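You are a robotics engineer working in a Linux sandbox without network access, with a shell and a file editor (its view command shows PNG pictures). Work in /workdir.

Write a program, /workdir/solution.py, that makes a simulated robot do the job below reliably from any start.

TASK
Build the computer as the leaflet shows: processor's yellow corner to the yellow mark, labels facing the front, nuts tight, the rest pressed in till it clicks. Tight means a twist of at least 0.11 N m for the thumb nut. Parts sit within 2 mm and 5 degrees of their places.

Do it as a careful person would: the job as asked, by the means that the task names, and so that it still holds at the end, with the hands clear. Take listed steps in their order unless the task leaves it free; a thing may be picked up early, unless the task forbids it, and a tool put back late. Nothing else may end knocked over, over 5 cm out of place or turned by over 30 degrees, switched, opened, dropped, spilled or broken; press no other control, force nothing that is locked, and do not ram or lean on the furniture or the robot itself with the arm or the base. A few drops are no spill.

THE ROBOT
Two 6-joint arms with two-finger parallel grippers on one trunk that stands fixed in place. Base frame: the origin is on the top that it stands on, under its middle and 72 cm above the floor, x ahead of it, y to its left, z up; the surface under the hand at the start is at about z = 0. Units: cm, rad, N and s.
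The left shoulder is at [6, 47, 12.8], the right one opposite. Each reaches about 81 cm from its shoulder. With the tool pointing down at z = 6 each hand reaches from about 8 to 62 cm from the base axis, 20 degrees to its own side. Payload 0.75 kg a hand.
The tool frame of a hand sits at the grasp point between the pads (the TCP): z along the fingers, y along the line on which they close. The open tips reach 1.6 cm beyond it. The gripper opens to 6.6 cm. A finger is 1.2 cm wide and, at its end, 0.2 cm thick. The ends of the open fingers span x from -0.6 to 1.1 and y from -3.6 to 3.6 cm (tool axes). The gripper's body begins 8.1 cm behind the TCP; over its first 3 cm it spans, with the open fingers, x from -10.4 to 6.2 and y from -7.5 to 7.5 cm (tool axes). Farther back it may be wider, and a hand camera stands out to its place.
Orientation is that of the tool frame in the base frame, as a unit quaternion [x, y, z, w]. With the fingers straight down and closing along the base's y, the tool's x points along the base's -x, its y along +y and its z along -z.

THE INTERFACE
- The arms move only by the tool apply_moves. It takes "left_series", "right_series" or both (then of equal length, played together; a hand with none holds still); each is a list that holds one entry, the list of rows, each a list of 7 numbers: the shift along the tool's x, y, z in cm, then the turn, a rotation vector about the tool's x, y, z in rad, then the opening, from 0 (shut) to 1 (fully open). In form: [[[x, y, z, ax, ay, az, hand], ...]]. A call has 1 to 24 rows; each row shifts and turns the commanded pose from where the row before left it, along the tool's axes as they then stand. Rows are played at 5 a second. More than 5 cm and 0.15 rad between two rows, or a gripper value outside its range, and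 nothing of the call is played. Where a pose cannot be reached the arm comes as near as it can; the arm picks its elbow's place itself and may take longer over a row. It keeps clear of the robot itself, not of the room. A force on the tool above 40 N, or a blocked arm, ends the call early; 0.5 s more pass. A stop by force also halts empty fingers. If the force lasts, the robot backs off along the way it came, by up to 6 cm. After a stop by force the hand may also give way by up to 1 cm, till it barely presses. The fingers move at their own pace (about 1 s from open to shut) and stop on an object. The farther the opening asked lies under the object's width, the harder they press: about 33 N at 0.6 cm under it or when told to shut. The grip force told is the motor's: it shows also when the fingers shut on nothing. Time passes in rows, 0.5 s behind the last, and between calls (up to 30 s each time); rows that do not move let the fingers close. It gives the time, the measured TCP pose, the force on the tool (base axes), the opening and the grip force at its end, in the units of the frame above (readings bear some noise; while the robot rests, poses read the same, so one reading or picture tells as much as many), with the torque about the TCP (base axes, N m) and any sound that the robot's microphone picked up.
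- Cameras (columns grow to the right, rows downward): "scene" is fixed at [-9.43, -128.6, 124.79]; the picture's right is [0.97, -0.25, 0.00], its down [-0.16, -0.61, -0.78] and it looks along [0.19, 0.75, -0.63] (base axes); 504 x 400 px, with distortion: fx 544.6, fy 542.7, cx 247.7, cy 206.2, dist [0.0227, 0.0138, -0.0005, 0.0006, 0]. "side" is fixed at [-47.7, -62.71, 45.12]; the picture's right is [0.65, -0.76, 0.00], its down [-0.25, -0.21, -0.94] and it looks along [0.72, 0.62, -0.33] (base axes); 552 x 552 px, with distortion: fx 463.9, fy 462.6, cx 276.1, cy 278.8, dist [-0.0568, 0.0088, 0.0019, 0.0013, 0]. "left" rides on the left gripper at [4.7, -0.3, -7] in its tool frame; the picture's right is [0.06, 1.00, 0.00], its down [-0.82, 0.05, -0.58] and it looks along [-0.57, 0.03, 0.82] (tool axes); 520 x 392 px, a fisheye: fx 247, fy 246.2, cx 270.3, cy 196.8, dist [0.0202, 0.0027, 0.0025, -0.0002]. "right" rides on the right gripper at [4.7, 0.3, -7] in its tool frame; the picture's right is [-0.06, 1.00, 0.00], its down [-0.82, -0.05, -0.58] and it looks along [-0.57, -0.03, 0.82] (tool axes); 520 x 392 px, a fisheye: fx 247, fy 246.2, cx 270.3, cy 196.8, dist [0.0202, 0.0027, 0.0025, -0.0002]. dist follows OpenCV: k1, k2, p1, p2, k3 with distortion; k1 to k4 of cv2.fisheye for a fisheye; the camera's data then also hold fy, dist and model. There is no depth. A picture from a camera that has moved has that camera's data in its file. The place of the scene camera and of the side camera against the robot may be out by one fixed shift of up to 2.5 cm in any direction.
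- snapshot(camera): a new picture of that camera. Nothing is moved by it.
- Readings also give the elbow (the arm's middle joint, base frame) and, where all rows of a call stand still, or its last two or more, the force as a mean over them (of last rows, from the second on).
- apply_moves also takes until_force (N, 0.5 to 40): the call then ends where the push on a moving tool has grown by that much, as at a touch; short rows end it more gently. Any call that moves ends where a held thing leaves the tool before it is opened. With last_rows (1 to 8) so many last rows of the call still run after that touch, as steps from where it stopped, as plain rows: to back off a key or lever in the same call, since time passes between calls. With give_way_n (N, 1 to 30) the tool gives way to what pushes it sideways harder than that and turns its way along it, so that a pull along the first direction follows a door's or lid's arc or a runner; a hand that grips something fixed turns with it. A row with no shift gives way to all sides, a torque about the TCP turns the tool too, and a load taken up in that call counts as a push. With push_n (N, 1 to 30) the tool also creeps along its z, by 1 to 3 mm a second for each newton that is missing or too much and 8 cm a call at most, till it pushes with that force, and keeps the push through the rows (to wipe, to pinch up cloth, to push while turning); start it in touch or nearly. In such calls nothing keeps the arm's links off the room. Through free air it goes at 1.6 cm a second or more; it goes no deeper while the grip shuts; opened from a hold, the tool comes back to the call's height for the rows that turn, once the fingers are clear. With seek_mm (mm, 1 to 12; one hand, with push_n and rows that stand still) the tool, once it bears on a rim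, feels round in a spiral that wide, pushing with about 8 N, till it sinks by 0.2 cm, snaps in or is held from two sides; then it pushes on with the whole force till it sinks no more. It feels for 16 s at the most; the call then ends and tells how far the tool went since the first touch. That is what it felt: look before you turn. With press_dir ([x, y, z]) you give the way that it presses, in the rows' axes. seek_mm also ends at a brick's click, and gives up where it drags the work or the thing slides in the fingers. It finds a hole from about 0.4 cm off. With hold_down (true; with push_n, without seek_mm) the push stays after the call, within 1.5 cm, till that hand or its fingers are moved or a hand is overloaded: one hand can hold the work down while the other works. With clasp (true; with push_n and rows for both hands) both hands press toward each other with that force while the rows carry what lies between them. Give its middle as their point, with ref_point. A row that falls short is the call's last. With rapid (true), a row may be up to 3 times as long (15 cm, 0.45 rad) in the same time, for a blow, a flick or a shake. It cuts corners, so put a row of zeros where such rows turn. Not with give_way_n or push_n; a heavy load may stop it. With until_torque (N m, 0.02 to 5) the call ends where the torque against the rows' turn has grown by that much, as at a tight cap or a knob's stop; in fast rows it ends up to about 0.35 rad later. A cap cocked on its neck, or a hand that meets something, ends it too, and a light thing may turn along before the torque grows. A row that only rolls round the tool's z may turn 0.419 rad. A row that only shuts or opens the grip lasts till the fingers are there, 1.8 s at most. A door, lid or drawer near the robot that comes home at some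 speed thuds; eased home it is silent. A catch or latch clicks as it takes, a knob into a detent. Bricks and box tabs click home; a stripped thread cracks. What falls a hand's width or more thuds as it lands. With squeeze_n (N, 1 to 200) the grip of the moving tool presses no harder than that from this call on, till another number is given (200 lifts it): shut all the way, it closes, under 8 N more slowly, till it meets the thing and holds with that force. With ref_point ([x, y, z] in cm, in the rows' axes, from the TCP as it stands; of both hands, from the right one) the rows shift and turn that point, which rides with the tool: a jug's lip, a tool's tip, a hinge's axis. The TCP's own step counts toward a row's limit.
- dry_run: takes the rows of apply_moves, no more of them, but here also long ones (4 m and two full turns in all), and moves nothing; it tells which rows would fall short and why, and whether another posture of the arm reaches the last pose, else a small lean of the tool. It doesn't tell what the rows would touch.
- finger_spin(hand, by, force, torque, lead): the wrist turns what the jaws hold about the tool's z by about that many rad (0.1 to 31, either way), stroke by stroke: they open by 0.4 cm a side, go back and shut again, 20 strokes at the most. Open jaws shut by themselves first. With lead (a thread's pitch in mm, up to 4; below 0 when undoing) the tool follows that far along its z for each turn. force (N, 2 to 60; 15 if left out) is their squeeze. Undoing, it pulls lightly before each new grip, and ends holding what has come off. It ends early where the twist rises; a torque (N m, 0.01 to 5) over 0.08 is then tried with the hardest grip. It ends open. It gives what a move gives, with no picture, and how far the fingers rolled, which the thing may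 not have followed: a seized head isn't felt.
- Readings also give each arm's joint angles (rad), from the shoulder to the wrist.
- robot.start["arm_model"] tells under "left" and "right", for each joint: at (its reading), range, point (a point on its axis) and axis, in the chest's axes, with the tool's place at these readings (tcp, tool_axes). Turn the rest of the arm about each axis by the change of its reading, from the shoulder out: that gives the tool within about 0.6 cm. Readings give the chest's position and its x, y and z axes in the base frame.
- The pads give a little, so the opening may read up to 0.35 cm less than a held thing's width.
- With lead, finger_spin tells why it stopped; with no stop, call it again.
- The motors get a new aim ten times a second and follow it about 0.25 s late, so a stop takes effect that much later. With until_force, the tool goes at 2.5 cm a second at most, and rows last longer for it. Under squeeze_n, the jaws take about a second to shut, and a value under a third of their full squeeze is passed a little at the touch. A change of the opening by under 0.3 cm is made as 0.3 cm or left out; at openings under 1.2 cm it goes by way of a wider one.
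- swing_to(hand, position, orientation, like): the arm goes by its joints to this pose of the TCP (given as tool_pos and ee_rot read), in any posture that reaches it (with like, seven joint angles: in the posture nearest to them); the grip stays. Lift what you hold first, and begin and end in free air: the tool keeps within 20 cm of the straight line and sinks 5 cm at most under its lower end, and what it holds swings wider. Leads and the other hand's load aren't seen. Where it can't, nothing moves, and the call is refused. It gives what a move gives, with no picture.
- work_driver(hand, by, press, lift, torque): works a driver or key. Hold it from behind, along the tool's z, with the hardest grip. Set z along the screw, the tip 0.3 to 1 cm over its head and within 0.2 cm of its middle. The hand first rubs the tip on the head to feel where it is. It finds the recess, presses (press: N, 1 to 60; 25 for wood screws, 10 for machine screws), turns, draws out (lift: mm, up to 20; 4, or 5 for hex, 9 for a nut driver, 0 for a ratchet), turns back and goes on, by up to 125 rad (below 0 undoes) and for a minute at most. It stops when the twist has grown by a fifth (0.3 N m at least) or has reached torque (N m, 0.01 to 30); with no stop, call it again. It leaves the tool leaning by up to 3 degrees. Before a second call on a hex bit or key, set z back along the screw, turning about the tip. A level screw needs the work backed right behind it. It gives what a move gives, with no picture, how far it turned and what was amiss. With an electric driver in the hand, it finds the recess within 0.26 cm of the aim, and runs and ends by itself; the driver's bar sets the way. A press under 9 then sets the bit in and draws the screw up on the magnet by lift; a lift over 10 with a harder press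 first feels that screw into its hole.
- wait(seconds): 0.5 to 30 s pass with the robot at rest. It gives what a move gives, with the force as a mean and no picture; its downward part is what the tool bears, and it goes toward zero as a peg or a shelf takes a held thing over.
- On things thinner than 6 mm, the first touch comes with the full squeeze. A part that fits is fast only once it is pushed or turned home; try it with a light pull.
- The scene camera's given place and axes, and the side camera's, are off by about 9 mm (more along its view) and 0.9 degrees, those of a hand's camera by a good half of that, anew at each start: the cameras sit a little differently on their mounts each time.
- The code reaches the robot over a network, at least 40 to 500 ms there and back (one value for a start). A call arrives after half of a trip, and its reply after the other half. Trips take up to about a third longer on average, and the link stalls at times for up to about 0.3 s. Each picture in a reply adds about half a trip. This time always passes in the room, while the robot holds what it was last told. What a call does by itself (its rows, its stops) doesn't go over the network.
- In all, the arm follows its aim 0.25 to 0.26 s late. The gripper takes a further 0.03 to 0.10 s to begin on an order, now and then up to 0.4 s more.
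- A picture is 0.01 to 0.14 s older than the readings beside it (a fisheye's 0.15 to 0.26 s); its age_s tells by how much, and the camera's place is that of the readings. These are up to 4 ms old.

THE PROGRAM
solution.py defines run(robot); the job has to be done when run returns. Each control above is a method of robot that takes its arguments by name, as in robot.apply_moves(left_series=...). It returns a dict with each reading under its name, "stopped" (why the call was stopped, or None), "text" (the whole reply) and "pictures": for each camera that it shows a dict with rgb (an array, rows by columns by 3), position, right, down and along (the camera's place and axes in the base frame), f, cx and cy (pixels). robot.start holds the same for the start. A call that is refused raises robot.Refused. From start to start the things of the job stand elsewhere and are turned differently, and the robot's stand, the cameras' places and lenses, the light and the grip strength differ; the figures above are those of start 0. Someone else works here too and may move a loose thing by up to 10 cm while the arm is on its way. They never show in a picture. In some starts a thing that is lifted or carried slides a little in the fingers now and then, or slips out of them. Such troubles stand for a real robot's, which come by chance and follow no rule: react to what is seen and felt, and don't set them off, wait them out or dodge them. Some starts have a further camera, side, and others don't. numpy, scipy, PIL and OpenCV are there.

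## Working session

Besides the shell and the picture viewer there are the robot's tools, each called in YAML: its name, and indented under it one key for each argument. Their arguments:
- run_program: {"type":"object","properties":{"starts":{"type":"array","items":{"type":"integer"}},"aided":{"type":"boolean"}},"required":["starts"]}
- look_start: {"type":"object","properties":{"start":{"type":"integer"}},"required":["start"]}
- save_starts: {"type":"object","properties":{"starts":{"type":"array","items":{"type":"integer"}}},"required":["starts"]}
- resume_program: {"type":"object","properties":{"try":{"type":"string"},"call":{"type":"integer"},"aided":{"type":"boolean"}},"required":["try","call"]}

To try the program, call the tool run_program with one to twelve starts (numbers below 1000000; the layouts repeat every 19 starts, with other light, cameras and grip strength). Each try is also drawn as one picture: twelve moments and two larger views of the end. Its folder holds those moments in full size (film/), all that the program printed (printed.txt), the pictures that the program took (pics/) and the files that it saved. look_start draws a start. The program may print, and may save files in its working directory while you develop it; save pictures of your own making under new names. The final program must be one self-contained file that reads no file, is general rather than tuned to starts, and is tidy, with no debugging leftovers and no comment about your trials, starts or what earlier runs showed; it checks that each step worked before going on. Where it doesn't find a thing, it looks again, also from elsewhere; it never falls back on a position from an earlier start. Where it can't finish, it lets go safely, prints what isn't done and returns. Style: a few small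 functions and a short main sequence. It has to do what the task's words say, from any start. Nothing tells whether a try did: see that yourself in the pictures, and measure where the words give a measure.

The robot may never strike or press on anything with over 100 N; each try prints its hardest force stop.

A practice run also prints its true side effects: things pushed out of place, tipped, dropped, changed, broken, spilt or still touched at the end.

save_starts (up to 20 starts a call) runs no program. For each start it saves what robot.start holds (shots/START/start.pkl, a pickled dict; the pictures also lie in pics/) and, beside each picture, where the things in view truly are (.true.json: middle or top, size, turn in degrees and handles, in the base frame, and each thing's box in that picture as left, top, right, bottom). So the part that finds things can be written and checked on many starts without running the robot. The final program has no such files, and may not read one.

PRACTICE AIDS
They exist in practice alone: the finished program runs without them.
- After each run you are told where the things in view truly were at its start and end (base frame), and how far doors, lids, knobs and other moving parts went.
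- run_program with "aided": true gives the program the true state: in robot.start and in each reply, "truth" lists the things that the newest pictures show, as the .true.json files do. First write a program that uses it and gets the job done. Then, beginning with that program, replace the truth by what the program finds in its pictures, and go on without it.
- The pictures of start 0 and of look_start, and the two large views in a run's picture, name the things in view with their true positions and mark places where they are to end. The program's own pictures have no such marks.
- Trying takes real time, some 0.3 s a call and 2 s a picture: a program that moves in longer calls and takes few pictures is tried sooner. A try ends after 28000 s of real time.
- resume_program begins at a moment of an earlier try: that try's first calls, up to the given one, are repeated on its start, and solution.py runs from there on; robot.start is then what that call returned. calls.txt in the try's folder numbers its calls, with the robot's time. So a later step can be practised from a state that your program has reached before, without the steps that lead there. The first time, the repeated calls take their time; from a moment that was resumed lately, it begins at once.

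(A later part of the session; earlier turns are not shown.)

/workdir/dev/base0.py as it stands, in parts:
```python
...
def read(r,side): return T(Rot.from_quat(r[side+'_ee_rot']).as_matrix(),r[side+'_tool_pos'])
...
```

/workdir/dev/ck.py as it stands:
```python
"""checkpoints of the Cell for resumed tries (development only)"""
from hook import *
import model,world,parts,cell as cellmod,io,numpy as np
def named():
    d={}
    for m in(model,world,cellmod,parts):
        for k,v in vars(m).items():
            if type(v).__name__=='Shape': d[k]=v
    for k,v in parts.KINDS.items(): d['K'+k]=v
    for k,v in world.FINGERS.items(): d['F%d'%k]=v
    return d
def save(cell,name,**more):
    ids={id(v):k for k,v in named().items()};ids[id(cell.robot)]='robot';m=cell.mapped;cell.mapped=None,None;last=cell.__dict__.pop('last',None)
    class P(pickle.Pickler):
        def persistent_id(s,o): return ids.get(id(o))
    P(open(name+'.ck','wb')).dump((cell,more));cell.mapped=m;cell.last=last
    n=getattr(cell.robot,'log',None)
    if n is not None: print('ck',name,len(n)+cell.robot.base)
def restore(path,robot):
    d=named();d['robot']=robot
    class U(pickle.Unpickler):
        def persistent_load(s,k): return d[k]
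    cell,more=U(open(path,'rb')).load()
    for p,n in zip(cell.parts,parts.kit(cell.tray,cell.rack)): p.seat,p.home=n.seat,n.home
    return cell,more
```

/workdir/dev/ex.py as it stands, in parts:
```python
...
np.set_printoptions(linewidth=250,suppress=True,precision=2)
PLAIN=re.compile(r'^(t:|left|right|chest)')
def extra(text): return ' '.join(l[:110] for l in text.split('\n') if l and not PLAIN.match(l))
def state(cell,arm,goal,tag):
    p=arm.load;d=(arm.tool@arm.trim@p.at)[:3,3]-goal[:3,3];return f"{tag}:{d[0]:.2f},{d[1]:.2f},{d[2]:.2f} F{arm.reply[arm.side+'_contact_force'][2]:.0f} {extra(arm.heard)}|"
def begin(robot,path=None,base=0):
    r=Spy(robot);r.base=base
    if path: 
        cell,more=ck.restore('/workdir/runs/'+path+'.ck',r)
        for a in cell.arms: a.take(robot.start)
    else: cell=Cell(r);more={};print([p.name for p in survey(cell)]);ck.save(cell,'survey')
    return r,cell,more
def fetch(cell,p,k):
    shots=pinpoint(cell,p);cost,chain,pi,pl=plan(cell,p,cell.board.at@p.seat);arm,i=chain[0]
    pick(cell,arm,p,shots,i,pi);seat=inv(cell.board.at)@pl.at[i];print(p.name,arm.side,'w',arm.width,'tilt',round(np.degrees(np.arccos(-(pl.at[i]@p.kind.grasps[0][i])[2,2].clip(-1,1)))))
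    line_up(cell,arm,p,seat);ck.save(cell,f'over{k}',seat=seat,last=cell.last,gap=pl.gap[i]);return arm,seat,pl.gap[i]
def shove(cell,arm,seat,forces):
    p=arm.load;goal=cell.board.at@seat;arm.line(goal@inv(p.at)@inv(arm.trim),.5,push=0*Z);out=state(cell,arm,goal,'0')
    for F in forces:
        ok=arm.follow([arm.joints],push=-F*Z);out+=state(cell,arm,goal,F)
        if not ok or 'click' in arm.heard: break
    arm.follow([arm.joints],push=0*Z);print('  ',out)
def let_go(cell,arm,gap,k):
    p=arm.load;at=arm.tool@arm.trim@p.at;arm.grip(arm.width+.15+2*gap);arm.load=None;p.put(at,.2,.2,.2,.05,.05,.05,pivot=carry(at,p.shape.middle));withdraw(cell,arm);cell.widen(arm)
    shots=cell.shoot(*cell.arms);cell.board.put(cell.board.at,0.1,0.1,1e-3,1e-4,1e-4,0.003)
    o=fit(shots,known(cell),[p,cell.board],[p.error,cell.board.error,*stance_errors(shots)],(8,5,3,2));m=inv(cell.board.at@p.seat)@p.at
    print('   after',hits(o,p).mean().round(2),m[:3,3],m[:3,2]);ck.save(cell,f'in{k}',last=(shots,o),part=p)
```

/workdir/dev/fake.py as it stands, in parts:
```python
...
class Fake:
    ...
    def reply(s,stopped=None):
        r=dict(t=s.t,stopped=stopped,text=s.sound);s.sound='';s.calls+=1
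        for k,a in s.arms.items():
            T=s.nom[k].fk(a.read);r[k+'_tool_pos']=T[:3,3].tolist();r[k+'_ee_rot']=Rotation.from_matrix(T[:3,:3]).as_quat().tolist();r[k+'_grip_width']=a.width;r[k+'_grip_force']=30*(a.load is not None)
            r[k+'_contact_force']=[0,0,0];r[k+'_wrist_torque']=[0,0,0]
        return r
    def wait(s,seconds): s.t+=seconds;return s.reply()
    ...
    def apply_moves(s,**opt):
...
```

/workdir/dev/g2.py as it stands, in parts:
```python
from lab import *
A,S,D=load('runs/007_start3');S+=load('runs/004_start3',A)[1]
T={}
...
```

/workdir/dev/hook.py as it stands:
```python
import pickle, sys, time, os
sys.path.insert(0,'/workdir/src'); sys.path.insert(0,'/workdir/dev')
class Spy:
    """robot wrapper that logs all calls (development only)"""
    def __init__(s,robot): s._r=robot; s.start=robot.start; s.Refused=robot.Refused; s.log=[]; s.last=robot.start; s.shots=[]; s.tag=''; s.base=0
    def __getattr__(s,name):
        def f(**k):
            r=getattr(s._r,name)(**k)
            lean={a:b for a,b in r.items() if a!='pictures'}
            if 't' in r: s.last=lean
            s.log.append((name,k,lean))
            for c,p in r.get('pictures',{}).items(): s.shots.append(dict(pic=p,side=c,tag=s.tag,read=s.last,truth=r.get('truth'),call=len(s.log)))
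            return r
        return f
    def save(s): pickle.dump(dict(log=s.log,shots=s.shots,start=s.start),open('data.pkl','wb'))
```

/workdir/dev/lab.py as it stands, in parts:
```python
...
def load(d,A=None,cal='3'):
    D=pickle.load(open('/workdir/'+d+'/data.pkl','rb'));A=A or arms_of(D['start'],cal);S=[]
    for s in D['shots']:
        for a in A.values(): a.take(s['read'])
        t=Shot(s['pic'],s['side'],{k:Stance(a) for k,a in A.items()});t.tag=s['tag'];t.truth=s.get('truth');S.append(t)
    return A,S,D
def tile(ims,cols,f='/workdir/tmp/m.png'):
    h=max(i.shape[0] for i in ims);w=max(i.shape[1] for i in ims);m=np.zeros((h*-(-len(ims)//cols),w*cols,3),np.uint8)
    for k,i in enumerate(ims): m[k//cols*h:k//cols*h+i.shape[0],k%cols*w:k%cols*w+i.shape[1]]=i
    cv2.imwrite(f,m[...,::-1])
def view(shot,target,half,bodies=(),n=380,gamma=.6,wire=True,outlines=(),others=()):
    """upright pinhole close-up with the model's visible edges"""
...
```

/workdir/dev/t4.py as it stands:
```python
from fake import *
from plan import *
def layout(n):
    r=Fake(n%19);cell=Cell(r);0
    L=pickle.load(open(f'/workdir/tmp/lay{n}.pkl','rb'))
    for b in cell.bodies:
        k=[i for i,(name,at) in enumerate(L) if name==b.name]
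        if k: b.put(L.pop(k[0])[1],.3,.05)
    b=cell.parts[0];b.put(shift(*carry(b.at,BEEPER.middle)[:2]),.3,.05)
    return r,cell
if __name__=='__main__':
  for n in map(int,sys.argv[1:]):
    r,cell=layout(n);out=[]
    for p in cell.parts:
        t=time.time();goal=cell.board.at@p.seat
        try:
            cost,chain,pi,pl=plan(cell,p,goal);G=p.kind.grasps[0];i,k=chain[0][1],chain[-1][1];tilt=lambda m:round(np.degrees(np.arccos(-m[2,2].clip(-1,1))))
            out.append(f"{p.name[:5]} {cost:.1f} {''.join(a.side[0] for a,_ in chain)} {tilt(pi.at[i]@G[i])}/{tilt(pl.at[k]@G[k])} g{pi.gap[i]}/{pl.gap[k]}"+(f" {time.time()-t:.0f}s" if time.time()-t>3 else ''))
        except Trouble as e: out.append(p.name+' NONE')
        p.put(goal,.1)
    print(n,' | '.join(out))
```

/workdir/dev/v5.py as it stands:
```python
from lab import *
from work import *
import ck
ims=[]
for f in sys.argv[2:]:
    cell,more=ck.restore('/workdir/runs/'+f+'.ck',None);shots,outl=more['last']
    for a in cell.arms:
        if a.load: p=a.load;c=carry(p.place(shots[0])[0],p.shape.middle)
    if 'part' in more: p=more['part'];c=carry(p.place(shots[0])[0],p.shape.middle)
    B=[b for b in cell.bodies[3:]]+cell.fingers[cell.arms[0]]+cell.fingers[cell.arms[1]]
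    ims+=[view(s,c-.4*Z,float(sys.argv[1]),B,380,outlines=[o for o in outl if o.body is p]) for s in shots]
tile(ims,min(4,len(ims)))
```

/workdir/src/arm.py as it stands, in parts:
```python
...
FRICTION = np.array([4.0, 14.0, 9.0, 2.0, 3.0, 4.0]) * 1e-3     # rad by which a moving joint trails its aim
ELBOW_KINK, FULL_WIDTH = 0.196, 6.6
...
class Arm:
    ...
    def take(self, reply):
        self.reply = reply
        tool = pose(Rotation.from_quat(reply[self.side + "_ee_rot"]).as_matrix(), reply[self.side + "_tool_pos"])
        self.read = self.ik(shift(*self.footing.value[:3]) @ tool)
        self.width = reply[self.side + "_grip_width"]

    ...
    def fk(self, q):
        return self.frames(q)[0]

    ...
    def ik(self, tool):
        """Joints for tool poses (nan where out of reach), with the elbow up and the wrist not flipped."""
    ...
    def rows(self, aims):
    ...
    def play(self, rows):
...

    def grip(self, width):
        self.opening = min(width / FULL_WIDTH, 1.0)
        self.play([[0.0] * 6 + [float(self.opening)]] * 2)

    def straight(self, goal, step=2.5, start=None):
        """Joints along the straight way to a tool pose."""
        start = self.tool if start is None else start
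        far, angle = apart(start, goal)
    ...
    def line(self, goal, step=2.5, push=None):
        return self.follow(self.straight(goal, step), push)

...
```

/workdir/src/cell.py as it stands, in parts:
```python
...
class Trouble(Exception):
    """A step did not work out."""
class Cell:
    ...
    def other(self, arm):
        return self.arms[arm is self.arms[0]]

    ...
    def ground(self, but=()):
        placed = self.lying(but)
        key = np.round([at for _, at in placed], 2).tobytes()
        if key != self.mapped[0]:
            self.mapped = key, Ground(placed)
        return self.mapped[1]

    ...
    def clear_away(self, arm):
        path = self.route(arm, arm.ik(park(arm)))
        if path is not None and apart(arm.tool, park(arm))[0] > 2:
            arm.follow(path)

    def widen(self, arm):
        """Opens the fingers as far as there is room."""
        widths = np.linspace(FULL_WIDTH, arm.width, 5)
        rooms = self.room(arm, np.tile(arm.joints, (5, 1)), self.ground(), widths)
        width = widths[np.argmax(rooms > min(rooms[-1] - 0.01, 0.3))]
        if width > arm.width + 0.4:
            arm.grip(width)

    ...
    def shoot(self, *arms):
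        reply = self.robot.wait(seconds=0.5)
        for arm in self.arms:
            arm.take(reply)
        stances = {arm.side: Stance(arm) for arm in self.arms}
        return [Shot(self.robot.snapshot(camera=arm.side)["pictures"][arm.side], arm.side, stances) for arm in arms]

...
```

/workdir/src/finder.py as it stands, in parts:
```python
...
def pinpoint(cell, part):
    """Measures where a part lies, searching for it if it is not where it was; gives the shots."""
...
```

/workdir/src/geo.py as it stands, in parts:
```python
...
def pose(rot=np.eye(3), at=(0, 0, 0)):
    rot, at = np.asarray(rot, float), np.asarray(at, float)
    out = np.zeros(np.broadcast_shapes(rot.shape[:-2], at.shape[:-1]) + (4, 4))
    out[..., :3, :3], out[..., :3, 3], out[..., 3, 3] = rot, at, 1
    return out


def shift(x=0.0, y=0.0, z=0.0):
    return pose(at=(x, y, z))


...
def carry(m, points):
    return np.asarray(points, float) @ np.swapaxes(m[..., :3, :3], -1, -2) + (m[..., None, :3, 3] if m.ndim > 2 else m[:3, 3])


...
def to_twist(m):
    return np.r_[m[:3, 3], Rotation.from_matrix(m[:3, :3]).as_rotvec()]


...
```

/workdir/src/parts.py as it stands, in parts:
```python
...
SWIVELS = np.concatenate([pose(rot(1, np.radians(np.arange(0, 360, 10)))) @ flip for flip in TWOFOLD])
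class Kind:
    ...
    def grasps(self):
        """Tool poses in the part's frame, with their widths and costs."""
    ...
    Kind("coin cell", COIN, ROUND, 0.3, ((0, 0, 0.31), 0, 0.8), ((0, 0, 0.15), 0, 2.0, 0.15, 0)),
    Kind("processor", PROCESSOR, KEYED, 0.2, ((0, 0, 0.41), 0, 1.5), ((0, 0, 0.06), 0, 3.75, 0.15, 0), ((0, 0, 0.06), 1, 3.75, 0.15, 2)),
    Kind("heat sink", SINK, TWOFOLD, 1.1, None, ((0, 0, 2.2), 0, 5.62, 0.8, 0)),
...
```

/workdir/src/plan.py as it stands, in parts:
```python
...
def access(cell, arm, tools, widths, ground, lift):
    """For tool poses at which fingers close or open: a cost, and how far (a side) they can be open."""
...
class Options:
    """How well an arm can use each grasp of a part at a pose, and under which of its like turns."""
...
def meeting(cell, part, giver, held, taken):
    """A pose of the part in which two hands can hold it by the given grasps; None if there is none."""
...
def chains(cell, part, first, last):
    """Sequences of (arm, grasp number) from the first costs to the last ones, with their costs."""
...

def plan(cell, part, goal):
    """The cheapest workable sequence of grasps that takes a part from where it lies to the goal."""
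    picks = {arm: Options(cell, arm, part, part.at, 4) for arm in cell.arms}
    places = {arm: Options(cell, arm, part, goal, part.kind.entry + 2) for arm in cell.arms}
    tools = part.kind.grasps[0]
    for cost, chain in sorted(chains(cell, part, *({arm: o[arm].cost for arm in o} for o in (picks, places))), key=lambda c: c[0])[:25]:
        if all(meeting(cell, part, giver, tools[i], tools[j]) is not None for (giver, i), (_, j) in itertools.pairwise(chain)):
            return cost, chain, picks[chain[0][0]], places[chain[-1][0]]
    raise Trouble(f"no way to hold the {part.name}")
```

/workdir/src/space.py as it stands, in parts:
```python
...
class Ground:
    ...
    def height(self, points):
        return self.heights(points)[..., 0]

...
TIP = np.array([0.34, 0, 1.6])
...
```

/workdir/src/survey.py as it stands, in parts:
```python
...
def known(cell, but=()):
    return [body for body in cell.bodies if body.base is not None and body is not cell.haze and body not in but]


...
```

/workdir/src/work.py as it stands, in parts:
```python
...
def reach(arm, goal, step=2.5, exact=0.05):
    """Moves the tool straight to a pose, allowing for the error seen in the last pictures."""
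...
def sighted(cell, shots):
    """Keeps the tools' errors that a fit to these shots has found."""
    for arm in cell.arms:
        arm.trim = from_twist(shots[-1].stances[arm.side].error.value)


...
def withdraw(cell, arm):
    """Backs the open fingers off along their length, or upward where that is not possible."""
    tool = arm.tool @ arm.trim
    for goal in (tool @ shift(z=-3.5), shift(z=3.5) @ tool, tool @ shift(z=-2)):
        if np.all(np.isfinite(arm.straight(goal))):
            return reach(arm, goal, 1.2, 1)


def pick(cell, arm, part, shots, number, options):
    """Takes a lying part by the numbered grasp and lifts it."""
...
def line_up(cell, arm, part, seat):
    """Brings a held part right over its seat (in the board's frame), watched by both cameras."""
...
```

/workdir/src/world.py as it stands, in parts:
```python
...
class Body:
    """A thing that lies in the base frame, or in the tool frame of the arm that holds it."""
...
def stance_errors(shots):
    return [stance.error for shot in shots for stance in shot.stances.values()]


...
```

View /workdir/start0/pics/000_scene.png

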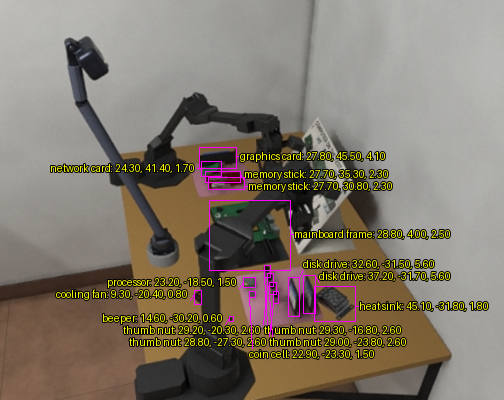

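```bash
cd /workdir/dev; time python t4.py 0 5 11 14 16 17; sed -n 60,103p lab.py; cat lg.py
```

```text
0 beepe 3.0 r 20/20 g0.8/0.8 | coin  7.0 r 17/20 g0.8/0.8 | proce 3.1 r 10/10 g0.8/0.8 | heat  0.9 r 23/20 g0.8/0.8 | thumb 0.1 r 6/10 g0.8/0.8 | thumb 0.6 r 16/20 g0.8/0.8 | thumb 0.0 r 7/0 g0.8/0.8 | thumb 1.2 r 17/20 g0.8/0.8 | fan 0.9 r 10/10 g0.8/0.8 | memor 3.2 l 1/0 g0.8/0.8 | memor 5.0 l 1/0 g0.8/0.45 | netwo 18.6 lrl 48/0 g0.8/0.8 | graph 0.0 l 2/0 g0.8/0.8 | drive 0.0 r 1/0 g0.8/0.8 | drive 0.0 r 1/0 g0.8/0.8
5 beepe 0.2 l 0/0 g0.8/0.8 | coin cell NONE | proce 3.2 r 9/10 g0.8/0.8 | heat  0.6 r 10/10 g0.8/0.8 | thumb 0.2 r 11/10 g0.8/0.8 | thumb 0.9 r 19/20 g0.8/0.8 | thumb 0.0 r 7/0 g0.8/0.8 | thumb 7.5 r 44/50 g0.45/0.8 | fan 1.5 r 9/10 g0.8/0.8 | memor 8.0 l 2/0 g0.8/0.8 | memor 8.8 l 3/0 g0.8/0.45 | netwo 14.9 lrl 23/0 g0.8/0.8 | graph 0.0 l 2/0 g0.8/0.8 | drive 0.0 r 0/0 g0.8/0.8 | drive 0.0 r 0/0 g0.8/0.8
11 beepe 4.3 r 30/30 g0.8/0.8 | coin  6.1 r 39/40 g0.8/0.8 | proce 3.2 r 10/10 g0.8/0.8 | heat  1.8 r 33/30 g0.8/0.8 | thumb 0.3 r 13/10 g0.8/0.8 | thumb 0.8 r 12/20 g0.8/0.8 | thumb 0.1 r 9/0 g0.8/0.8 | thumb 3.5 r 48/40 g0.8/0.8 | fan 2.4 l 10/10 g0.8/0.8 | memor 3.4 l 0/0 g0.8/0.8 | memor 5.2 l 2/0 g0.8/0.45 | netwo 11.9 l 32/0 g0.2/0.8 | graph 0.0 l 2/0 g0.8/0.8 | drive 0.0 r 1/0 g0.8/0.8 | drive 0.0 r 0/0 g0.8/0.8
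14 beepe 0.2 l 0/0 g0.8/0.8 | coin  6.1 r 38/40 g0.8/0.8 | proce 3.3 r 9/10 g0.8/0.8 | heat  0.7 r 20/20 g0.8/0.8 | thumb 0.1 r 4/10 g0.8/0.8 | thumb 0.8 r 9/20 g0.8/0.8 | thumb 0.1 r 3/10 g0.8/0.8 | thumb 7.8 r 48/50 g0.8/0.8 | fan 1.8 r 10/10 g0.8/0.8 | memor 8.0 l 3/0 g0.8/0.8 | memor 5.2 l 2/0 g0.8/0.45 | netwo 0.0 l 1/0 g0.8/0.8 | graph 0.2 l 2/0 g0.8/0.8 | drive 0.0 r 1/0 g0.8/0.8 | drive 0.0 r 0/0 g0.8/0.8
16 beepe 3.6 r 20/20 g0.8/0.8 | coin  12.4 l 35/30 g0.8/0.2 | proce 3.4 r 9/10 g0.8/0.8 | heat  0.9 r 18/20 g0.8/0.8 | thumb 7.1 r 36/60 g0.45/0.8 | thumb 1.0 r 13/20 g0.8/0.8 | thumb 0.1 r 3/10 g0.8/0.8 | thumb 1.2 r 17/30 g0.8/0.8 | fan 2.0 r 10/10 g0.8/0.8 | memor 3.6 l 1/0 g0.8/0.8 | memor 9.7 l 3/0 g0.8/0.45 | netwo 14.6 lrl 17/0 g0.8/0.8 | graph 0.0 l 2/0 g0.8/0.8 | drive 0.0 r 0/0 g0.8/0.8 | drive 0.0 r 0/0 g0.8/0.8
17 beepe 3.4 r 20/20 g0.8/0.8 | coin  4.5 r 20/30 g0.8/0.8 | proce 3.3 r 10/10 g0.8/0.8 | heat  0.7 r 11/10 g0.8/0.8 | thumb 9.1 r 33/60 g0.2/0.8 | thumb 0.9 r 15/20 g0.8/0.8 | thumb 0.0 r 5/0 g0.8/0.8 | thumb 5.4 r 52/40 g0.8/0.8 | fan 1.7 r 10/10 g0.8/0.8 | memor 8.0 l 1/0 g0.8/0.8 | memor 9.7 l 5/0 g0.8/0.45 | netwo 2.2 l 49/10 g0.8/0.8 | graph 0.1 l 1/0 g0.8/0.8 | drive 0.0 r 0/0 g0.8/0.8 | drive 0.0 r 1/0 g0.8/0.8
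    """one step on the bounding boxes of the body's solids; returns (lo,hi,sd) per solid"""
    sol=body.shape.solids;n=len(sol);H=np.tile(np.eye(6)/sig**2,(n,1,1));B=np.zeros((n,6));cnt=np.zeros(n)
    lo=np.array([s.points.min(0) for s in sol]);hi=np.array([s.points.max(0) for s in sol])
    for o in outlines:
        if o.body is not body: continue
        f,sl=o.measure(reach);ok=np.isfinite(f);k=o.marks[ok,12].astype(int);g=sl[ok,:3]@body.place(o.shot)[0][:3,:3];f=f[ok]
        t=(o.marks[ok,:3]-lo[k])/(hi-lo)[k];J=np.c_[g*(1-t),g*t];w=1/(1+(f/(.4*reach))**2)**2*.3
        np.add.at(H,k,w[:,None,None]*J[:,:,None]*J[:,None]);np.add.at(B,k,(w*f)[:,None]*J);np.add.at(cnt,k,1)
    d=np.linalg.solve(H,B[...,None])[...,0];sd=np.sqrt(np.diagonal(np.linalg.inv(H),axis1=1,axis2=2))
    l2,h2=lo+d[:,:3],hi+d[:,3:];thin=h2-l2<.01;m=(l2+h2)/2;l2=np.where(thin,m-.005,l2);h2=np.where(thin,m+.005,h2)
    body.shape=Shape(*[Solid(s.material,l2[i]+(s.points-lo[i])/(hi-lo)[i]*(h2-l2)[i]) for i,s in enumerate(sol)])
    return l2,h2,sd,cnt
def report(body,res):
    l,h,sd,cnt=res
    for i,s in enumerate(body.shape.solids):
        q=lambda v,e:f"{v:.2f}"+('?' if e>.06 else '')
        if cnt[i]>10: print(i,s.material,' '.join(f"{'xyz'[a]} {q(l[i,a],sd[i,a])}..{q(h[i,a],sd[i,a+3])}" for a in range(3)),f"c {(l+h)[i,0]/2:.2f},{(l+h)[i,1]/2:.2f} n{cnt[i]:.0f}")
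def rms(outlines):
    f=np.concatenate([o.measure(3)[0] for o in outlines]);return f"n {len(f)} found {np.isfinite(f).mean():.2f} mad {np.nanmedian(np.abs(f)):.2f}"
def savecal(A): pickle.dump({s:(a.offset.value,a.mount,a.mount_error.value,a.footing.value) for s,a in A.items()},open('/workdir/dev/cal3.pkl','wb'))
def showcal(A):
    for a in A.values(): print(np.degrees(a.offset.value).round(2),a.footing.value[:3].round(2),a.mount_error.value[:3].round(3),np.degrees(a.mount_error.value[3:]).round(2))
def recell(run):
    """a Cell calibrated on the logged board shots of a run; and all its shots"""
    import survey
    D=pickle.load(open('/workdir/'+run+'/data.pkl','rb'))
    class R: start=D['start']
    cell=survey.Cell(R);A={a.side:a for a in cell.arms};_,S,_=load(run,A);used=[]
    for side in('right','left'):
        n=0
        for s in S:
            if s.side!=side or s.tag!='board': continue
            at=cell.board.at if n>1 else survey.sight_board(cell,s)
            if at is not None and cell.board.base is None: cell.board.put(shift(*at[:2,3])@turn(2,heading(at)),5,5,.03,.001,.001,.2);survey.furnish(cell,cell.board.at)
            if at is not None and survey.align(cell,s,at): n+=1;used.append(s);survey.calibrate(cell,used,[cell.board],(4,));survey.furnish(cell,cell.board.at)
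    return cell,S,used,D
def raw(shot,bodies=(),gamma=.7):
    im=np.ascontiguousarray((255*(np.clip(shot.rgb,0,255)/255.)**gamma).astype(np.uint8));C=shot.camera()[0]
    placed=staged(shot,bodies)
    for b in bodies:
        if b.base is None or b.name in('stand','haze'): continue
        W=carry(b.place(shot)[0],b.shape.frame_points(.35));q=W-C[:3,3];far=np.linalg.norm(q,axis=1);W=W[trace(placed,C[:3,3],q/far[:,None])[0]>far-.05]
        px=shot.lens.project(carry(inv(C),W));px=px[shot.lens.inside(px)].round().astype(int);im[px[:,1],px[:,0]]=(255,0,255)
    return np.ascontiguousarray(im[::-1,::-1])
from lab import *
from work import *
import ck
run,ckn,side,a,b=sys.argv[1:6]
cell,more=ck.restore(f'/workdir/runs/{run}/{ckn}.ck',None);D=pickle.load(open(f'/workdir/runs/{run}/data.pkl','rb'));arm=[x for x in cell.arms if x.side==side][0]
for i,(n,k,r) in enumerate(D['log']):
    if int(a)<=i<int(b) and 't' in r and n!='wait' and (n!='apply_moves' or side+'_series' in k):
        arm.take(r);print(i+1,n[:5],len(k.get(side+'_series',[[]])[0]),(carry(arm.tool,TIP)).round(2),round(arm.width,2),np.round(r[side+'_contact_force']),r['stopped'] or '',[l for l in r['text'].split('\n') if 'sound' in l or 'heard' in l] or '')
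real	0m26.676s
user	0m31.631s
sys	0m0.404s
```

```bash
cd /workdir; python - <<'E'
import re
s=open('src/plan.py').read()
i=s.index('def plan(cell, part, goal)')
s=s[:i]+'''def bench(cell, part):
    """A free spot on the table between the arms, as a pose of the part standing there."""
    spots = np.mgrid[9:46:1.0, -26:27:1.0, 0:1].reshape(3, -1).T
    radii = np.arange(0, 8.0, 0.5)
    taken = cell.ground([part]).height(spots[:, None, None] + radii[:, None, None] * ROUND[:, :3, 0]).max(-1) > 0.05
    free = (~np.logical_or.accumulate(taken, 1)).sum(1) * 0.5
    far = np.max([np.linalg.norm(spots - arm.root * (1, 1, 0), axis=1) for arm in cell.arms], 0)
    return shift(*spots[np.argmax(np.minimum(free, part.shape.high.max() + 4.5) - 0.25 * far)])


class Plan:
    """The cheapest workable sequence of grasps that takes a part from one pose to another."""

    def __init__(self, cell, part, start, goal, rise):
        picks = {arm: Options(cell, arm, part, start, 4) for arm in cell.arms}
        places = {arm: Options(cell, arm, part, goal, rise) for arm in cell.arms}
        tools, self.cost, self.goal = part.kind.grasps[0], np.inf, goal
        for cost, chain in sorted(chains(cell, part, *({arm: o[arm].cost for arm in o} for o in (picks, places))), key=lambda c: c[0])[:25]:
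            if all(meeting(cell, part, giver, tools[i], tools[j]) is not None for (giver, i), (_, j) in itertools.pairwise(chain)):
                self.cost, self.chain, self.pick, self.place = cost, chain, picks[chain[0][0]], places[chain[-1][0]]
                return


def next_leg(cell, part):
    """A plan that takes a part to its seat, or first to the table where that makes it much easier."""
    seat, size = cell.board.at @ part.seat, part.shape.high - part.shape.low
    best = direct = Plan(cell, part, part.at, seat, part.kind.entry + 2)
    cost = direct.cost - 3.5
    if cost > 1 and size[:2].min() > 0.9 * size[2]:
        for stop in bench(cell, part) @ ROUND[:24 // len(part.kind.alike):6]:
            first = Plan(cell, part, part.at, stop, 3)
            total = first.cost + (Plan(cell, part, stop, seat, part.kind.entry + 2).cost if first.cost < cost else 0)
            if total < cost:
                best, cost = first, total
    if not np.isfinite(best.cost):
        raise Trouble(f"no way to hold the {part.name}")
    return best, best is direct
'''
open('src/plan.py','w').write(s)
s=open('dev/t4.py').read()
s=s.replace("cost,chain,pi,pl=plan(cell,p,goal);","L,fin=next_leg(cell,p);cost,chain,pi,pl=L.cost,L.chain,L.pick,L.place;")
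s=s.replace("""else ''))
""","""else '')+('' if fin else f' via {L.goal[:2,3]}'))
""")
s=s.replace("for p in cell.parts:\n","for p in cell.parts[:int(os.environ.get('N',15))]:\n")
open('dev/t4.py','w').write(s)
E
cd dev; N=4 python t4.py 0 5 11 14 16 17
```

```text
0 beepe 3.0 r 20/20 g0.8/0.8 | coin  7.0 r 17/20 g0.8/0.8 | proce 3.1 r 10/10 g0.8/0.8 | heat  0.9 r 23/20 g0.8/0.8
5 beepe 0.2 l 0/0 g0.8/0.8 | coin  2.5 r 8/10 g0.8/0.8 via [12.  0.] | proce 3.2 r 9/10 g0.8/0.8 | heat  0.6 r 10/10 g0.8/0.8
11 beepe 4.3 r 30/30 g0.8/0.8 | coin  6.1 r 39/40 g0.8/0.8 | proce 3.2 r 10/10 g0.8/0.8 | heat  1.8 r 33/30 g0.8/0.8
14 beepe 0.2 l 0/0 g0.8/0.8 | coin  6.1 r 38/40 g0.8/0.8 | proce 3.3 r 9/10 g0.8/0.8 | heat  0.7 r 20/20 g0.8/0.8
16 beepe 3.6 r 20/20 g0.8/0.8 | coin  2.5 r 5/10 g0.8/0.8 via [12.  0.] | proce 3.4 r 9/10 g0.8/0.8 | heat  0.9 r 18/20 g0.8/0.8
17 beepe 3.4 r 20/20 g0.8/0.8 | coin  4.5 r 20/30 g0.8/0.8 | proce 3.3 r 10/10 g0.8/0.8 | heat  0.7 r 11/10 g0.8/0.8
```

```bash
cd /workdir; python - <<'E'
s=open('src/plan.py').read()
s=s.replace("cost = direct.cost - 3.5","cost = direct.cost - 1.0")
s=s.replace("if cost > 1 and size","if cost > 3 and size")
open('src/plan.py','w').write(s)
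s=open('src/work.py').read()
s+='''

def let_go(cell, arm, gap):
    """Opens the fingers by a gap a side and backs off; the part is taken to stay where it is."""
    part, at = arm.load, arm.tool @ arm.trim @ arm.load.at
    arm.grip(arm.width + 0.15 + 2 * gap)
    arm.load = None
    part.put(at, 0.2, 0.05, pivot=carry(at, part.shape.middle))
    withdraw(cell, arm)


def set_down(cell, arm, at, gap):
    """Stands the held part on the table."""
    tool = at @ inv(arm.load.at)
    arm.trim = np.eye(4)
    cell.go(arm, arm.ik(shift(z=2.5) @ tool))
    reach(arm, shift(z=0.7) @ tool, 1.2, 0.2)
    arm.line(tool, 0.4, -2 * Z)
    let_go(cell, arm, gap)
'''
open('src/work.py','w').write(s)
s=open('dev/ex.py').read()
i=s.index('def fetch');j=s.index('def shove')
s=s[:i]+'''def fetch(cell,p,k):
    while True:
        shots=pinpoint(cell,p);L,fin=next_leg(cell,p);arm,i=L.chain[0];pl=L.place
        pick(cell,arm,p,shots,i,L.pick)
        for (giver,i),(arm,j) in itertools.pairwise(L.chain): hand_over(cell,giver,j);i=j
        print(p.name,arm.side,'w',arm.width,'tilt',round(np.degrees(np.arccos(-(pl.at[i]@p.kind.grasps[0][i])[2,2].clip(-1,1)))))
        if fin: break
        set_down(cell,arm,pl.at[i],pl.gap[i])
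    seat=inv(cell.board.at)@pl.at[i]
    line_up(cell,arm,p,seat);ck.save(cell,f'over{k}',seat=seat,last=cell.last,gap=pl.gap[i]);return arm,seat,pl.gap[i]
def native(cell,arm,seat,force,n=6,**opt):
    goal=cell.board.at@seat;before=arm.aim-arm.read
    r=arm.robot.apply_moves(**{arm.side+'_series':[[[0.]*6+[float(arm.opening)]]*n]},push_n=force,press_dir=(-arm.tool[2,:3]).tolist(),**opt);arm.take(r);arm.heard=r['text']
    print('  ',state(cell,arm,goal,f'p{force}'),r['t']);arm.aim=arm.read
'''+s[j:]
s=s.replace("'click' in arm.heard","'heard' in arm.heard")
s=s.replace("def let_go(cell,arm,gap,k):","def release(cell,arm,gap,k):")
s=s.replace("p=arm.load;at=arm.tool@arm.trim@p.at;arm.grip(arm.width+.15+2*gap);arm.load=None;p.put(at,.2,.2,.2,.05,.05,.05,pivot=carry(at,p.shape.middle));withdraw(cell,arm);","p=arm.load;let_go(cell,arm,gap);")
s=s.replace("l[:110]","l[:160]")
open('dev/ex.py','w').write(s)
E
cat > solution.py <<'E'
import sys; sys.path.insert(0,'/workdir/dev')
from ex import *
def run(robot):
    r,cell,more=begin(robot,'017_start14/in0',131)
    try:
        for k in range(1,5):
            p=cell.parts[k];arm,seat,gap=fetch(cell,p,k)
            shove(cell,arm,seat,(3,6,9,12) if p.kind.presser else (2,4));release(cell,arm,gap,k)
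    except Exception: traceback.print_exc(file=sys.stdout)
    finally: r.save()
E
```

```text
(no output)
```

resume_program:
  try: "017_start14"
  call: 131

```text
start 14: the program ran to its end; ended at 515 s after 143 calls; force stops 1, the hardest at 40 N; side effects: none; picture: runs/018_start14/film.png
truly, at the start (base frame, cm): processor middle [23.1, -21.8, 1.5], turned -1.0 degrees; heat sink middle [53.3, -38.7, 1.7], turned 47.0 degrees; thumb nut middle [28.7, -17.2, 1.5], turned 155.0 degrees; thumb nut middle [29.3, -22.3, 2.6], turned -81.0 degrees; thumb nut middle [29.8, -25.8, 2.6], turned -81.0 degrees; thumb nut middle [30.4, -29.2, 2.6], turned -81.0 degrees; cooling fan middle [25.5, -36.6, 1.4], turned -22.0 degrees; memory stick middle [30.1, 35.5, 2.3], turned 25.0 degrees; memory stick middle [32.0, 31.4, 2.3], turned 25.0 degrees; graphics card middle [25.9, 44.7, 4.1], turned -65.0 degrees; network card middle [28.5, 40.5, 3.7], turned -65.0 degrees; disk drive middle [34.9, -32.6, 5.6], turned -81.0 degrees; disk drive middle [39.5, -31.8, 5.6], turned -81.0 degrees; coin cell middle [23.8, -26.5, 1.5], turned -81.0 degrees; beeper middle [16.3, -2.4, 0.6], turned 178.0 degrees; mainboard frame middle [33.8, 4.0, 2.5], turned -90.0 degrees
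truly, at the end (base frame, cm): processor middle [35.4, 4.7, 2.6], turned -90.0 degrees; heat sink middle [58.0, -31.5, 1.7], turned 47.0 degrees; thumb nut middle [28.7, -17.2, 1.5], turned 179.0 degrees; thumb nut middle [29.3, -22.3, 2.6], turned -81.0 degrees; thumb nut middle [29.8, -25.8, 2.6], turned -81.0 degrees; thumb nut middle [30.4, -29.2, 2.6], turned -81.0 degrees; cooling fan middle [25.5, -36.6, 1.4], turned -22.0 degrees; memory stick middle [30.1, 35.5, 2.3], turned 25.0 degrees; memory stick middle [32.0, 31.4, 2.3], turned 25.0 degrees; graphics card middle [25.9, 44.7, 4.1], turned -65.0 degrees; network card middle [28.5, 40.5, 3.7], turned -65.0 degrees; disk drive middle [34.9, -32.6, 5.6], turned -81.0 degrees; disk drive middle [39.5, -31.8, 5.6], turned -81.0 degrees; coin cell middle [27.2, 16.7, 2.5], turned -68.0 degrees; beeper middle [25.8, 13.7, 2.6], turned -121.0 degrees; card holder middle [29.0, 38.0, 1.3], turned -65.0 degrees
coin cell right w 1.8 tilt 10
coin cell left w 1.83 tilt 10
1   held 0.51 [-0.    0.04  0.11] [-0.9  0.1 -0.3] [ 0.02 -0.02 -0.01]
ck over1 198
   0:0.02,-0.07,0.32 F6 stops so far: 1, the hardest at 40 N|3:0.02,-0.08,0.32 F7 stops so far: 1, the hardest at 40 N|6:0.01,-0.08,0.31 F14 stops so far: 1, the hardest at 40 N|9:0.01,-0.09,0.30 F20 stops so far: 1, the hardest at 40 N|12:0.01,-0.09,0.29 F25 stops so far: 1, the hardest at 40 N|
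   after 0.8 [-0.02 -0.01  0.24] [0.   0.02 1.  ]
ck in1 210
processor right w 3.63 tilt 10
2   held 0.64 [-0.06  0.04 -0.03] [ 0.2  0.2 -0.3] [ 0.01 -0.02  0.01]
ck over2 250
   0:-0.03,0.09,0.51 F15 stops so far: 1, the hardest at 40 N|3:-0.03,0.09,0.51 F17 stops so far: 1, the hardest at 40 N|6:-0.03,0.09,0.51 F18 stops so far: 1, the hardest at 40 N|9:-0.03,0.08,0.49 F26 stops so far: 1, the hardest at 40 N|12:-0.04,0.10,0.48 F30 stops so far: 1, the hardest at 40 N|
   after 0.89 [-0.2   0.05  0.15] [0.04 0.   1.  ]
ck in2 262
Traceback (most recent call last):
  File "solution.py", line 7, in run
    p=cell.parts[k];arm,seat,gap=fetch(cell,p,k)
                                 ~~~~~^^^^^^^^^^
  File "/workdir/dev/ex.py", line 19, in fetch
    pick(cell,arm,p,shots,i,L.pick)
    ~~~~^^^^^^^^^^^^^^^^^^^^^^^^^^^
  File "/workdir/src/work.py", line 66, in pick
    raise Trouble(f"the {part.name} is not where it was")
cell.Trouble: the heat sink is not where it was
```

```bash
cd /workdir/dev; sed -i "s/PLAIN=re.compile(r'^(t:|left|right|chest)')/PLAIN=re.compile(r'^(t:|left|right|chest|stops so)')/" ex.py; python v5.py 3.2 018_start14/over2 018_start14/in2 018_start14/over1 018_start14/in1
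```

```text
(no output)
```

View /workdir/tmp/m.png

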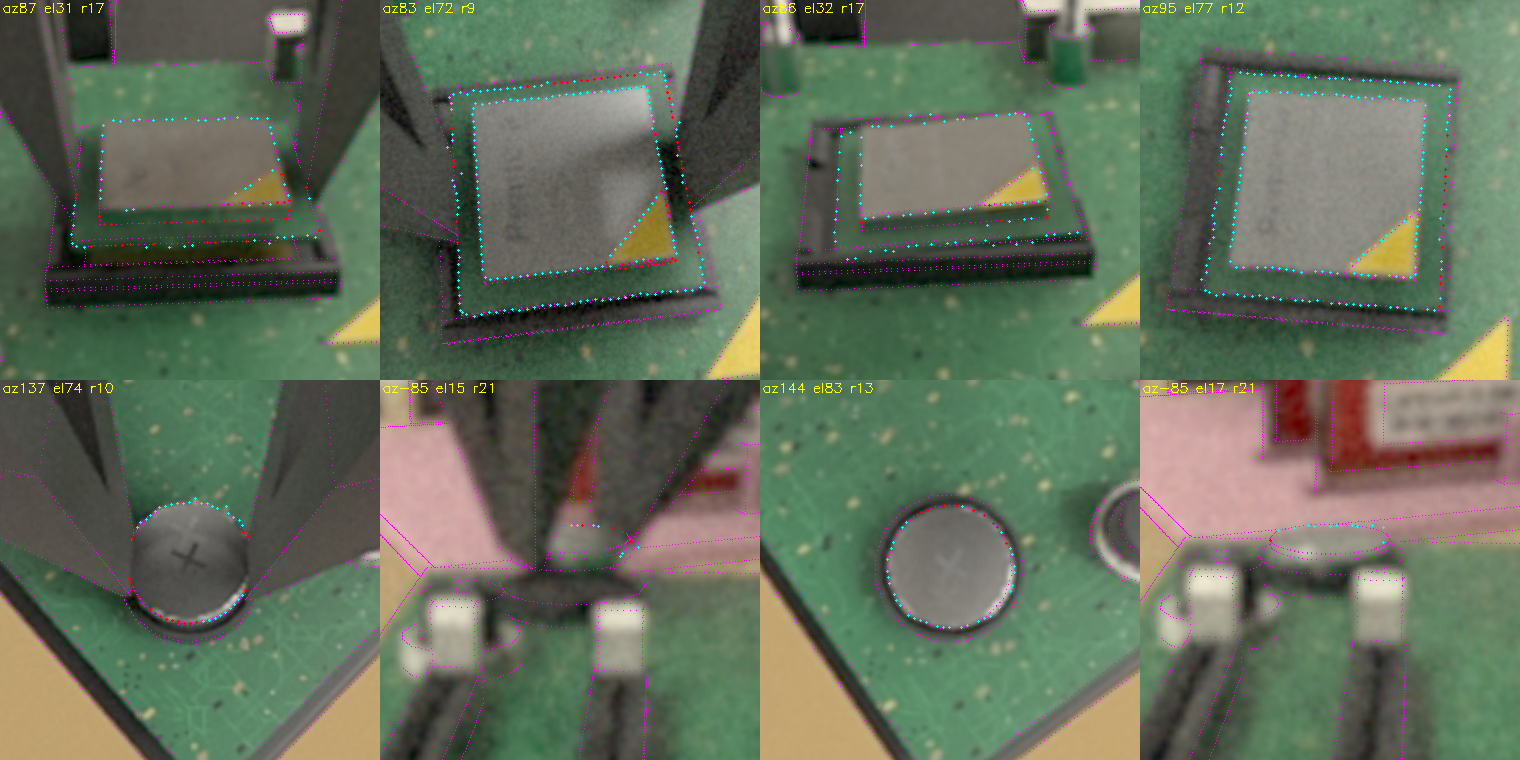

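```bash
cd /workdir/dev; cat > v6.py <<'E'
from lab import *
A,S,D=load('runs/007_start3')
b=Body('board',BOARD);b.put(shift(33.8,4),.1)
t=carry(b.at,eval(sys.argv[1]));half=float(sys.argv[2]);ims=[]
for s in best(S,t,int(sys.argv[3]),dmax=22,bodies=[b]):
    fit([s],[b],[b],[s.stances[s.side].error],(6,4,3))
    ims.append(view(s,t,half,[b],380,.45,wire=False))
tile(ims,min(4,len(ims)))
E
python v6.py "(1.8,.7,PCB+.4)" 3 8
```

```text
(no output)
```

View /workdir/tmp/m.png

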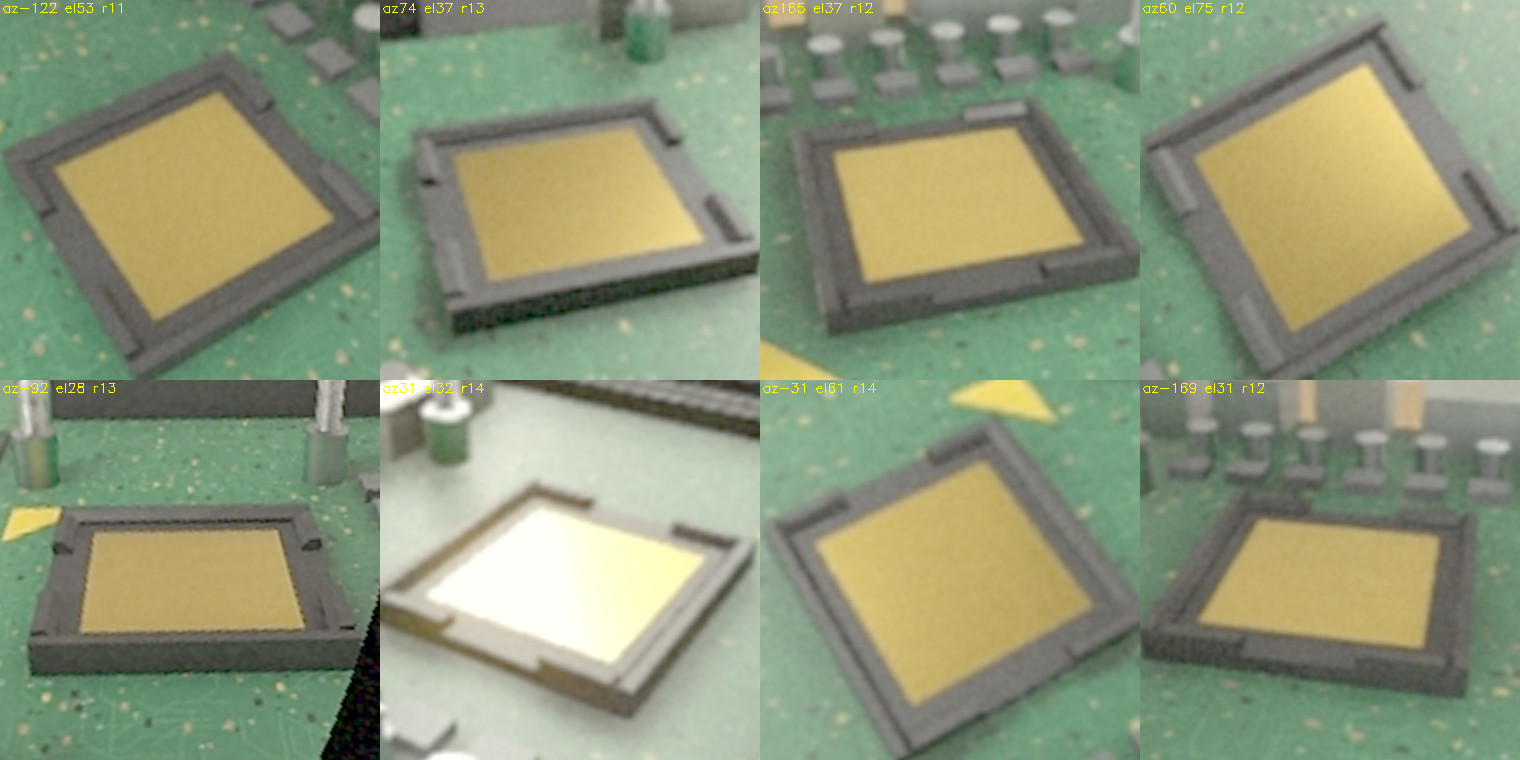

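```bash
cd /workdir/dev; cat > t5.py <<'E'
from lab import *
from work import *
import ck
np.set_printoptions(precision=2,suppress=True)
for f in sys.argv[1:]:
    cell,more=ck.restore('/workdir/runs/'+f+'.ck',None)
    for a in cell.arms:
        if a.load:
            p=a.load;G=p.kind.grasps[0];g=inv(p.at)
            print(f,a.side,'tip in part',carry(g,TIP),'z axis',g[:3,2],'trim',to_twist(a.trim)[:3],np.degrees(to_twist(a.trim)[3:]),'mount',a.mount_error.value[:3])
E
python t5.py 017_start14/over0 018_start14/over1 018_start14/over2; sed -i 's/if int(a)<=i<int(b)/if int(a)<=i+BASE<int(b)/; s/print(i+1,/print(i+1+BASE,/; s/^run,ckn/BASE=int(os.environ.get("B",0))\nrun,ckn/' lg.py; B=131 python lg.py 018_start14 over2 right 212 256
```

```text
017_start14/over0 left tip in part [-0.01  0.01  0.62] z axis [-0.   -0.02 -1.  ] trim [-0.02  0.03  0.05] [-0.03  0.16 -0.04] mount [ 0.12 -0.18  0.17]
018_start14/over1 left tip in part [0.01 0.1  0.12] z axis [ 0.    0.22 -0.98] trim [-0.01  0.03  0.07] [-0.    0.08 -0.05] mount [ 0.12 -0.18  0.17]
018_start14/over2 right tip in part [ 0.    0.14 -0.4 ] z axis [ 0.    0.17 -0.99] trim [0.03 0.   0.06] [0.26 0.06 0.04] mount [0.14 0.01 0.76]
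215 apply 14 [ 17.21 -21.31   6.03] 6.6 [ 1.  9. -2.]  
218 apply 2 [ 17.21 -21.34   6.01] 5.4 [-1.  7. -2.]  
219 apply 24 [ 21.02 -22.87   7.23] 5.4 [-4. -8. -2.]  
220 apply 17 [ 23.31 -21.99   4.28] 5.4 [2. 2. 5.]  
221 apply 2 [ 23.3  -22.01   4.13] 6.6 [-0. -1.  1.]  
224 apply 2 [ 23.27 -22.04   4.1 ] 5.4 [1. 2. 3.]  
225 apply 3 [ 23.03 -21.75   2.22] 5.4 [2. 2. 5.]  
226 apply 2 [ 23.19 -21.53   2.44] 5.4 [ 0.  1. -5.]  
227 apply 2 [ 22.87 -21.58   1.13] 5.4 [2. 1. 5.]  
228 apply 2 [ 22.8  -21.63   1.03] 3.63 [-0. -1.  4.]  
229 apply 6 [ 22.74 -21.5    4.95] 3.63 [-0.  0. -8.]  
230 apply 21 [35.07  5.41  3.71] 3.63 [-12. -19.  -1.]  
237 apply 3 [35.11  5.44  2.63] 3.63 [11. 18.  4.]  
238 apply 2 [35.07  5.31  2.61] 3.63 [11. 22.  2.]  
239 apply 2 [35.31  4.82  2.57] 3.63 [-10. -16.   1.]  
240 apply 2 [35.49  4.99  2.56] 3.63 [-10. -19.   1.]  
241 apply 2 [35.48  4.99  2.58] 3.63 [12. 19.  3.]  
242 apply 2 [35.21  5.17  2.57] 3.63 [-3. -7. -3.]  
243 apply 2 [35.23  5.17  2.61] 3.63 [-1. -3. -3.]  
247 apply 2 [35.25  5.08  2.55] 3.63 [-1. -3.  4.]  
251 apply 3 [35.28  5.13  2.54] 3.63 [ 6.  9. 15.]  
252 apply 2 [35.28  5.13  2.54] 3.63 [ 3.  5. 17.]  
253 apply 2 [35.28  5.13  2.54] 3.63 [ -9. -14.  18.]  
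254 apply 2 [35.28  5.13  2.53] 3.63 [ 4.  6. 26.]  
255 apply 2 [35.27  5.14  2.51] 3.63 [ 2.  2. 30.]  
256 apply 2 [35.26  5.14  2.53] 3.63 [-10. -16.   3.]  
```

```bash
cd /workdir; python - <<'E'
s=open('src/parts.py').read()
s=s.replace('''((0, 0, 0.06), 0, 3.75, 0.15, 0), ((0, 0, 0.06), 1, 3.75, 0.15, 2)),''','''*[((0, 0, 0.26), axis, 2.92, 0.04, 0) for axis in (0, 1)]),''')
open('src/parts.py','w').write(s)
s=open('src/arm.py').read()
s=s.replace('''    def grip(self, width):
        self.opening = min(width / FULL_WIDTH, 1.0)
        self.play([[0.0] * 6 + [float(self.opening)]] * 2)
''','''    def grip(self, width):
        """Moves the fingers, with the aim eased so that the arm does not creep meanwhile."""
        aims = [self.aim, self.aim - 0.7 * self.lean * FRICTION]
        rows, self.aim, self.lean = self.rows(aims), aims[1], 0.3 * self.lean
        self.opening = min(width / FULL_WIDTH, 1.0)
        self.play(rows + self.rows([self.aim] * 3))
''')
open('src/arm.py','w').write(s)
s=open('src/work.py').read()
s+='''

def poise(cell, part):
    """Sets the fingertips of the better placed arm just over a part; gives that arm."""
    spot, axis, spread = part.kind.presser
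    tools = ((part.at @ part.kind.alike)[:, None] @ pose(np.roll(np.eye(3), axis - 1, 0), spot) @ SWIVELS @ shift(*-TIP)).reshape(-1, 4, 4)
    tools = shift(z=0.4) @ tools[tools[:, 2, 2] < -0.85]
    costs = [access(cell, arm, tools, np.full(len(tools), spread), cell.ground([part]), 3)[0] + 10 * (1 + tools[:, 2, 2]) for arm in cell.arms]
    side, number = np.unravel_index(np.argmin(costs), np.shape(costs))
    arm, aim = cell.arms[side], tools[number]
    if not np.isfinite(costs[side][number]):
        raise Trouble(f"no way to press the {part.name}")
    arm.trim = np.eye(4)
    cell.clear_away(cell.other(arm))
    cell.go(arm, arm.ik(shift(z=2.5) @ aim))
    cell.widen(arm)
    shots = cell.shoot(arm)
    fit(shots, known(cell), [cell.board, part], stance_errors(shots), (6, 4, 3), lambda body: 5)
    sighted(cell, shots)
    arm.grip(spread)
    reach(arm, aim, 1.0, 0.1)
    return arm
'''
open('src/work.py','w').write(s)
s=open('dev/ex.py').read()
s+='''def tipz(arm,tag): return f"{tag}:{carry(arm.tool@arm.trim,TIP)-[0,0,PCB]} F{np.round(arm.reply[arm.side+'_contact_force'])} {extra(arm.heard)}"
def nat(arm,force,n=8,**opt):
    t=arm.reply['t'];r=arm.robot.apply_moves(**{arm.side+'_series':[[[0.]*6+[float(arm.opening)]]*n]},push_n=force,press_dir=(-arm.tool[2,:3]).tolist(),**opt);arm.take(r);arm.heard=r['text']
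    print('  ',tipz(arm,f'p{force}'),round(r['t']-t,1))
'''
open('dev/ex.py','w').write(s)
E
cat > solution.py <<'E'
import sys; sys.path.insert(0,'/workdir/dev')
from ex import *
def run(robot):
    r,cell,more=begin(robot,'018_start14/in2',262)
    try:
        arm=poise(cell,cell.parts[1]);print(arm.side,tipz(arm,'poised'),(arm.aim-arm.read)*1e3);a0=arm.aim;T0=arm.tool
        for F in (5,10,15,20,25):
            nat(arm,F)
            if 'heard' in arm.heard: break
        arm.take(r.wait(seconds=1));print(tipz(arm,'wait'));q=arm.read
        arm.play([[0,0,-1.,0,0,0,float(arm.opening)]]*3);print(tipz(arm,'up3'),'joints vs reset',(arm.read-arm.ik(arm.fk(q)@shift(z=-3)))*1e3,'vs old aim',(arm.read-arm.ik(arm.fk(a0)@shift(z=-3)))*1e3)
    except Exception: traceback.print_exc(file=sys.stdout)
    finally: r.save()
E
```

```text
(no output)
```

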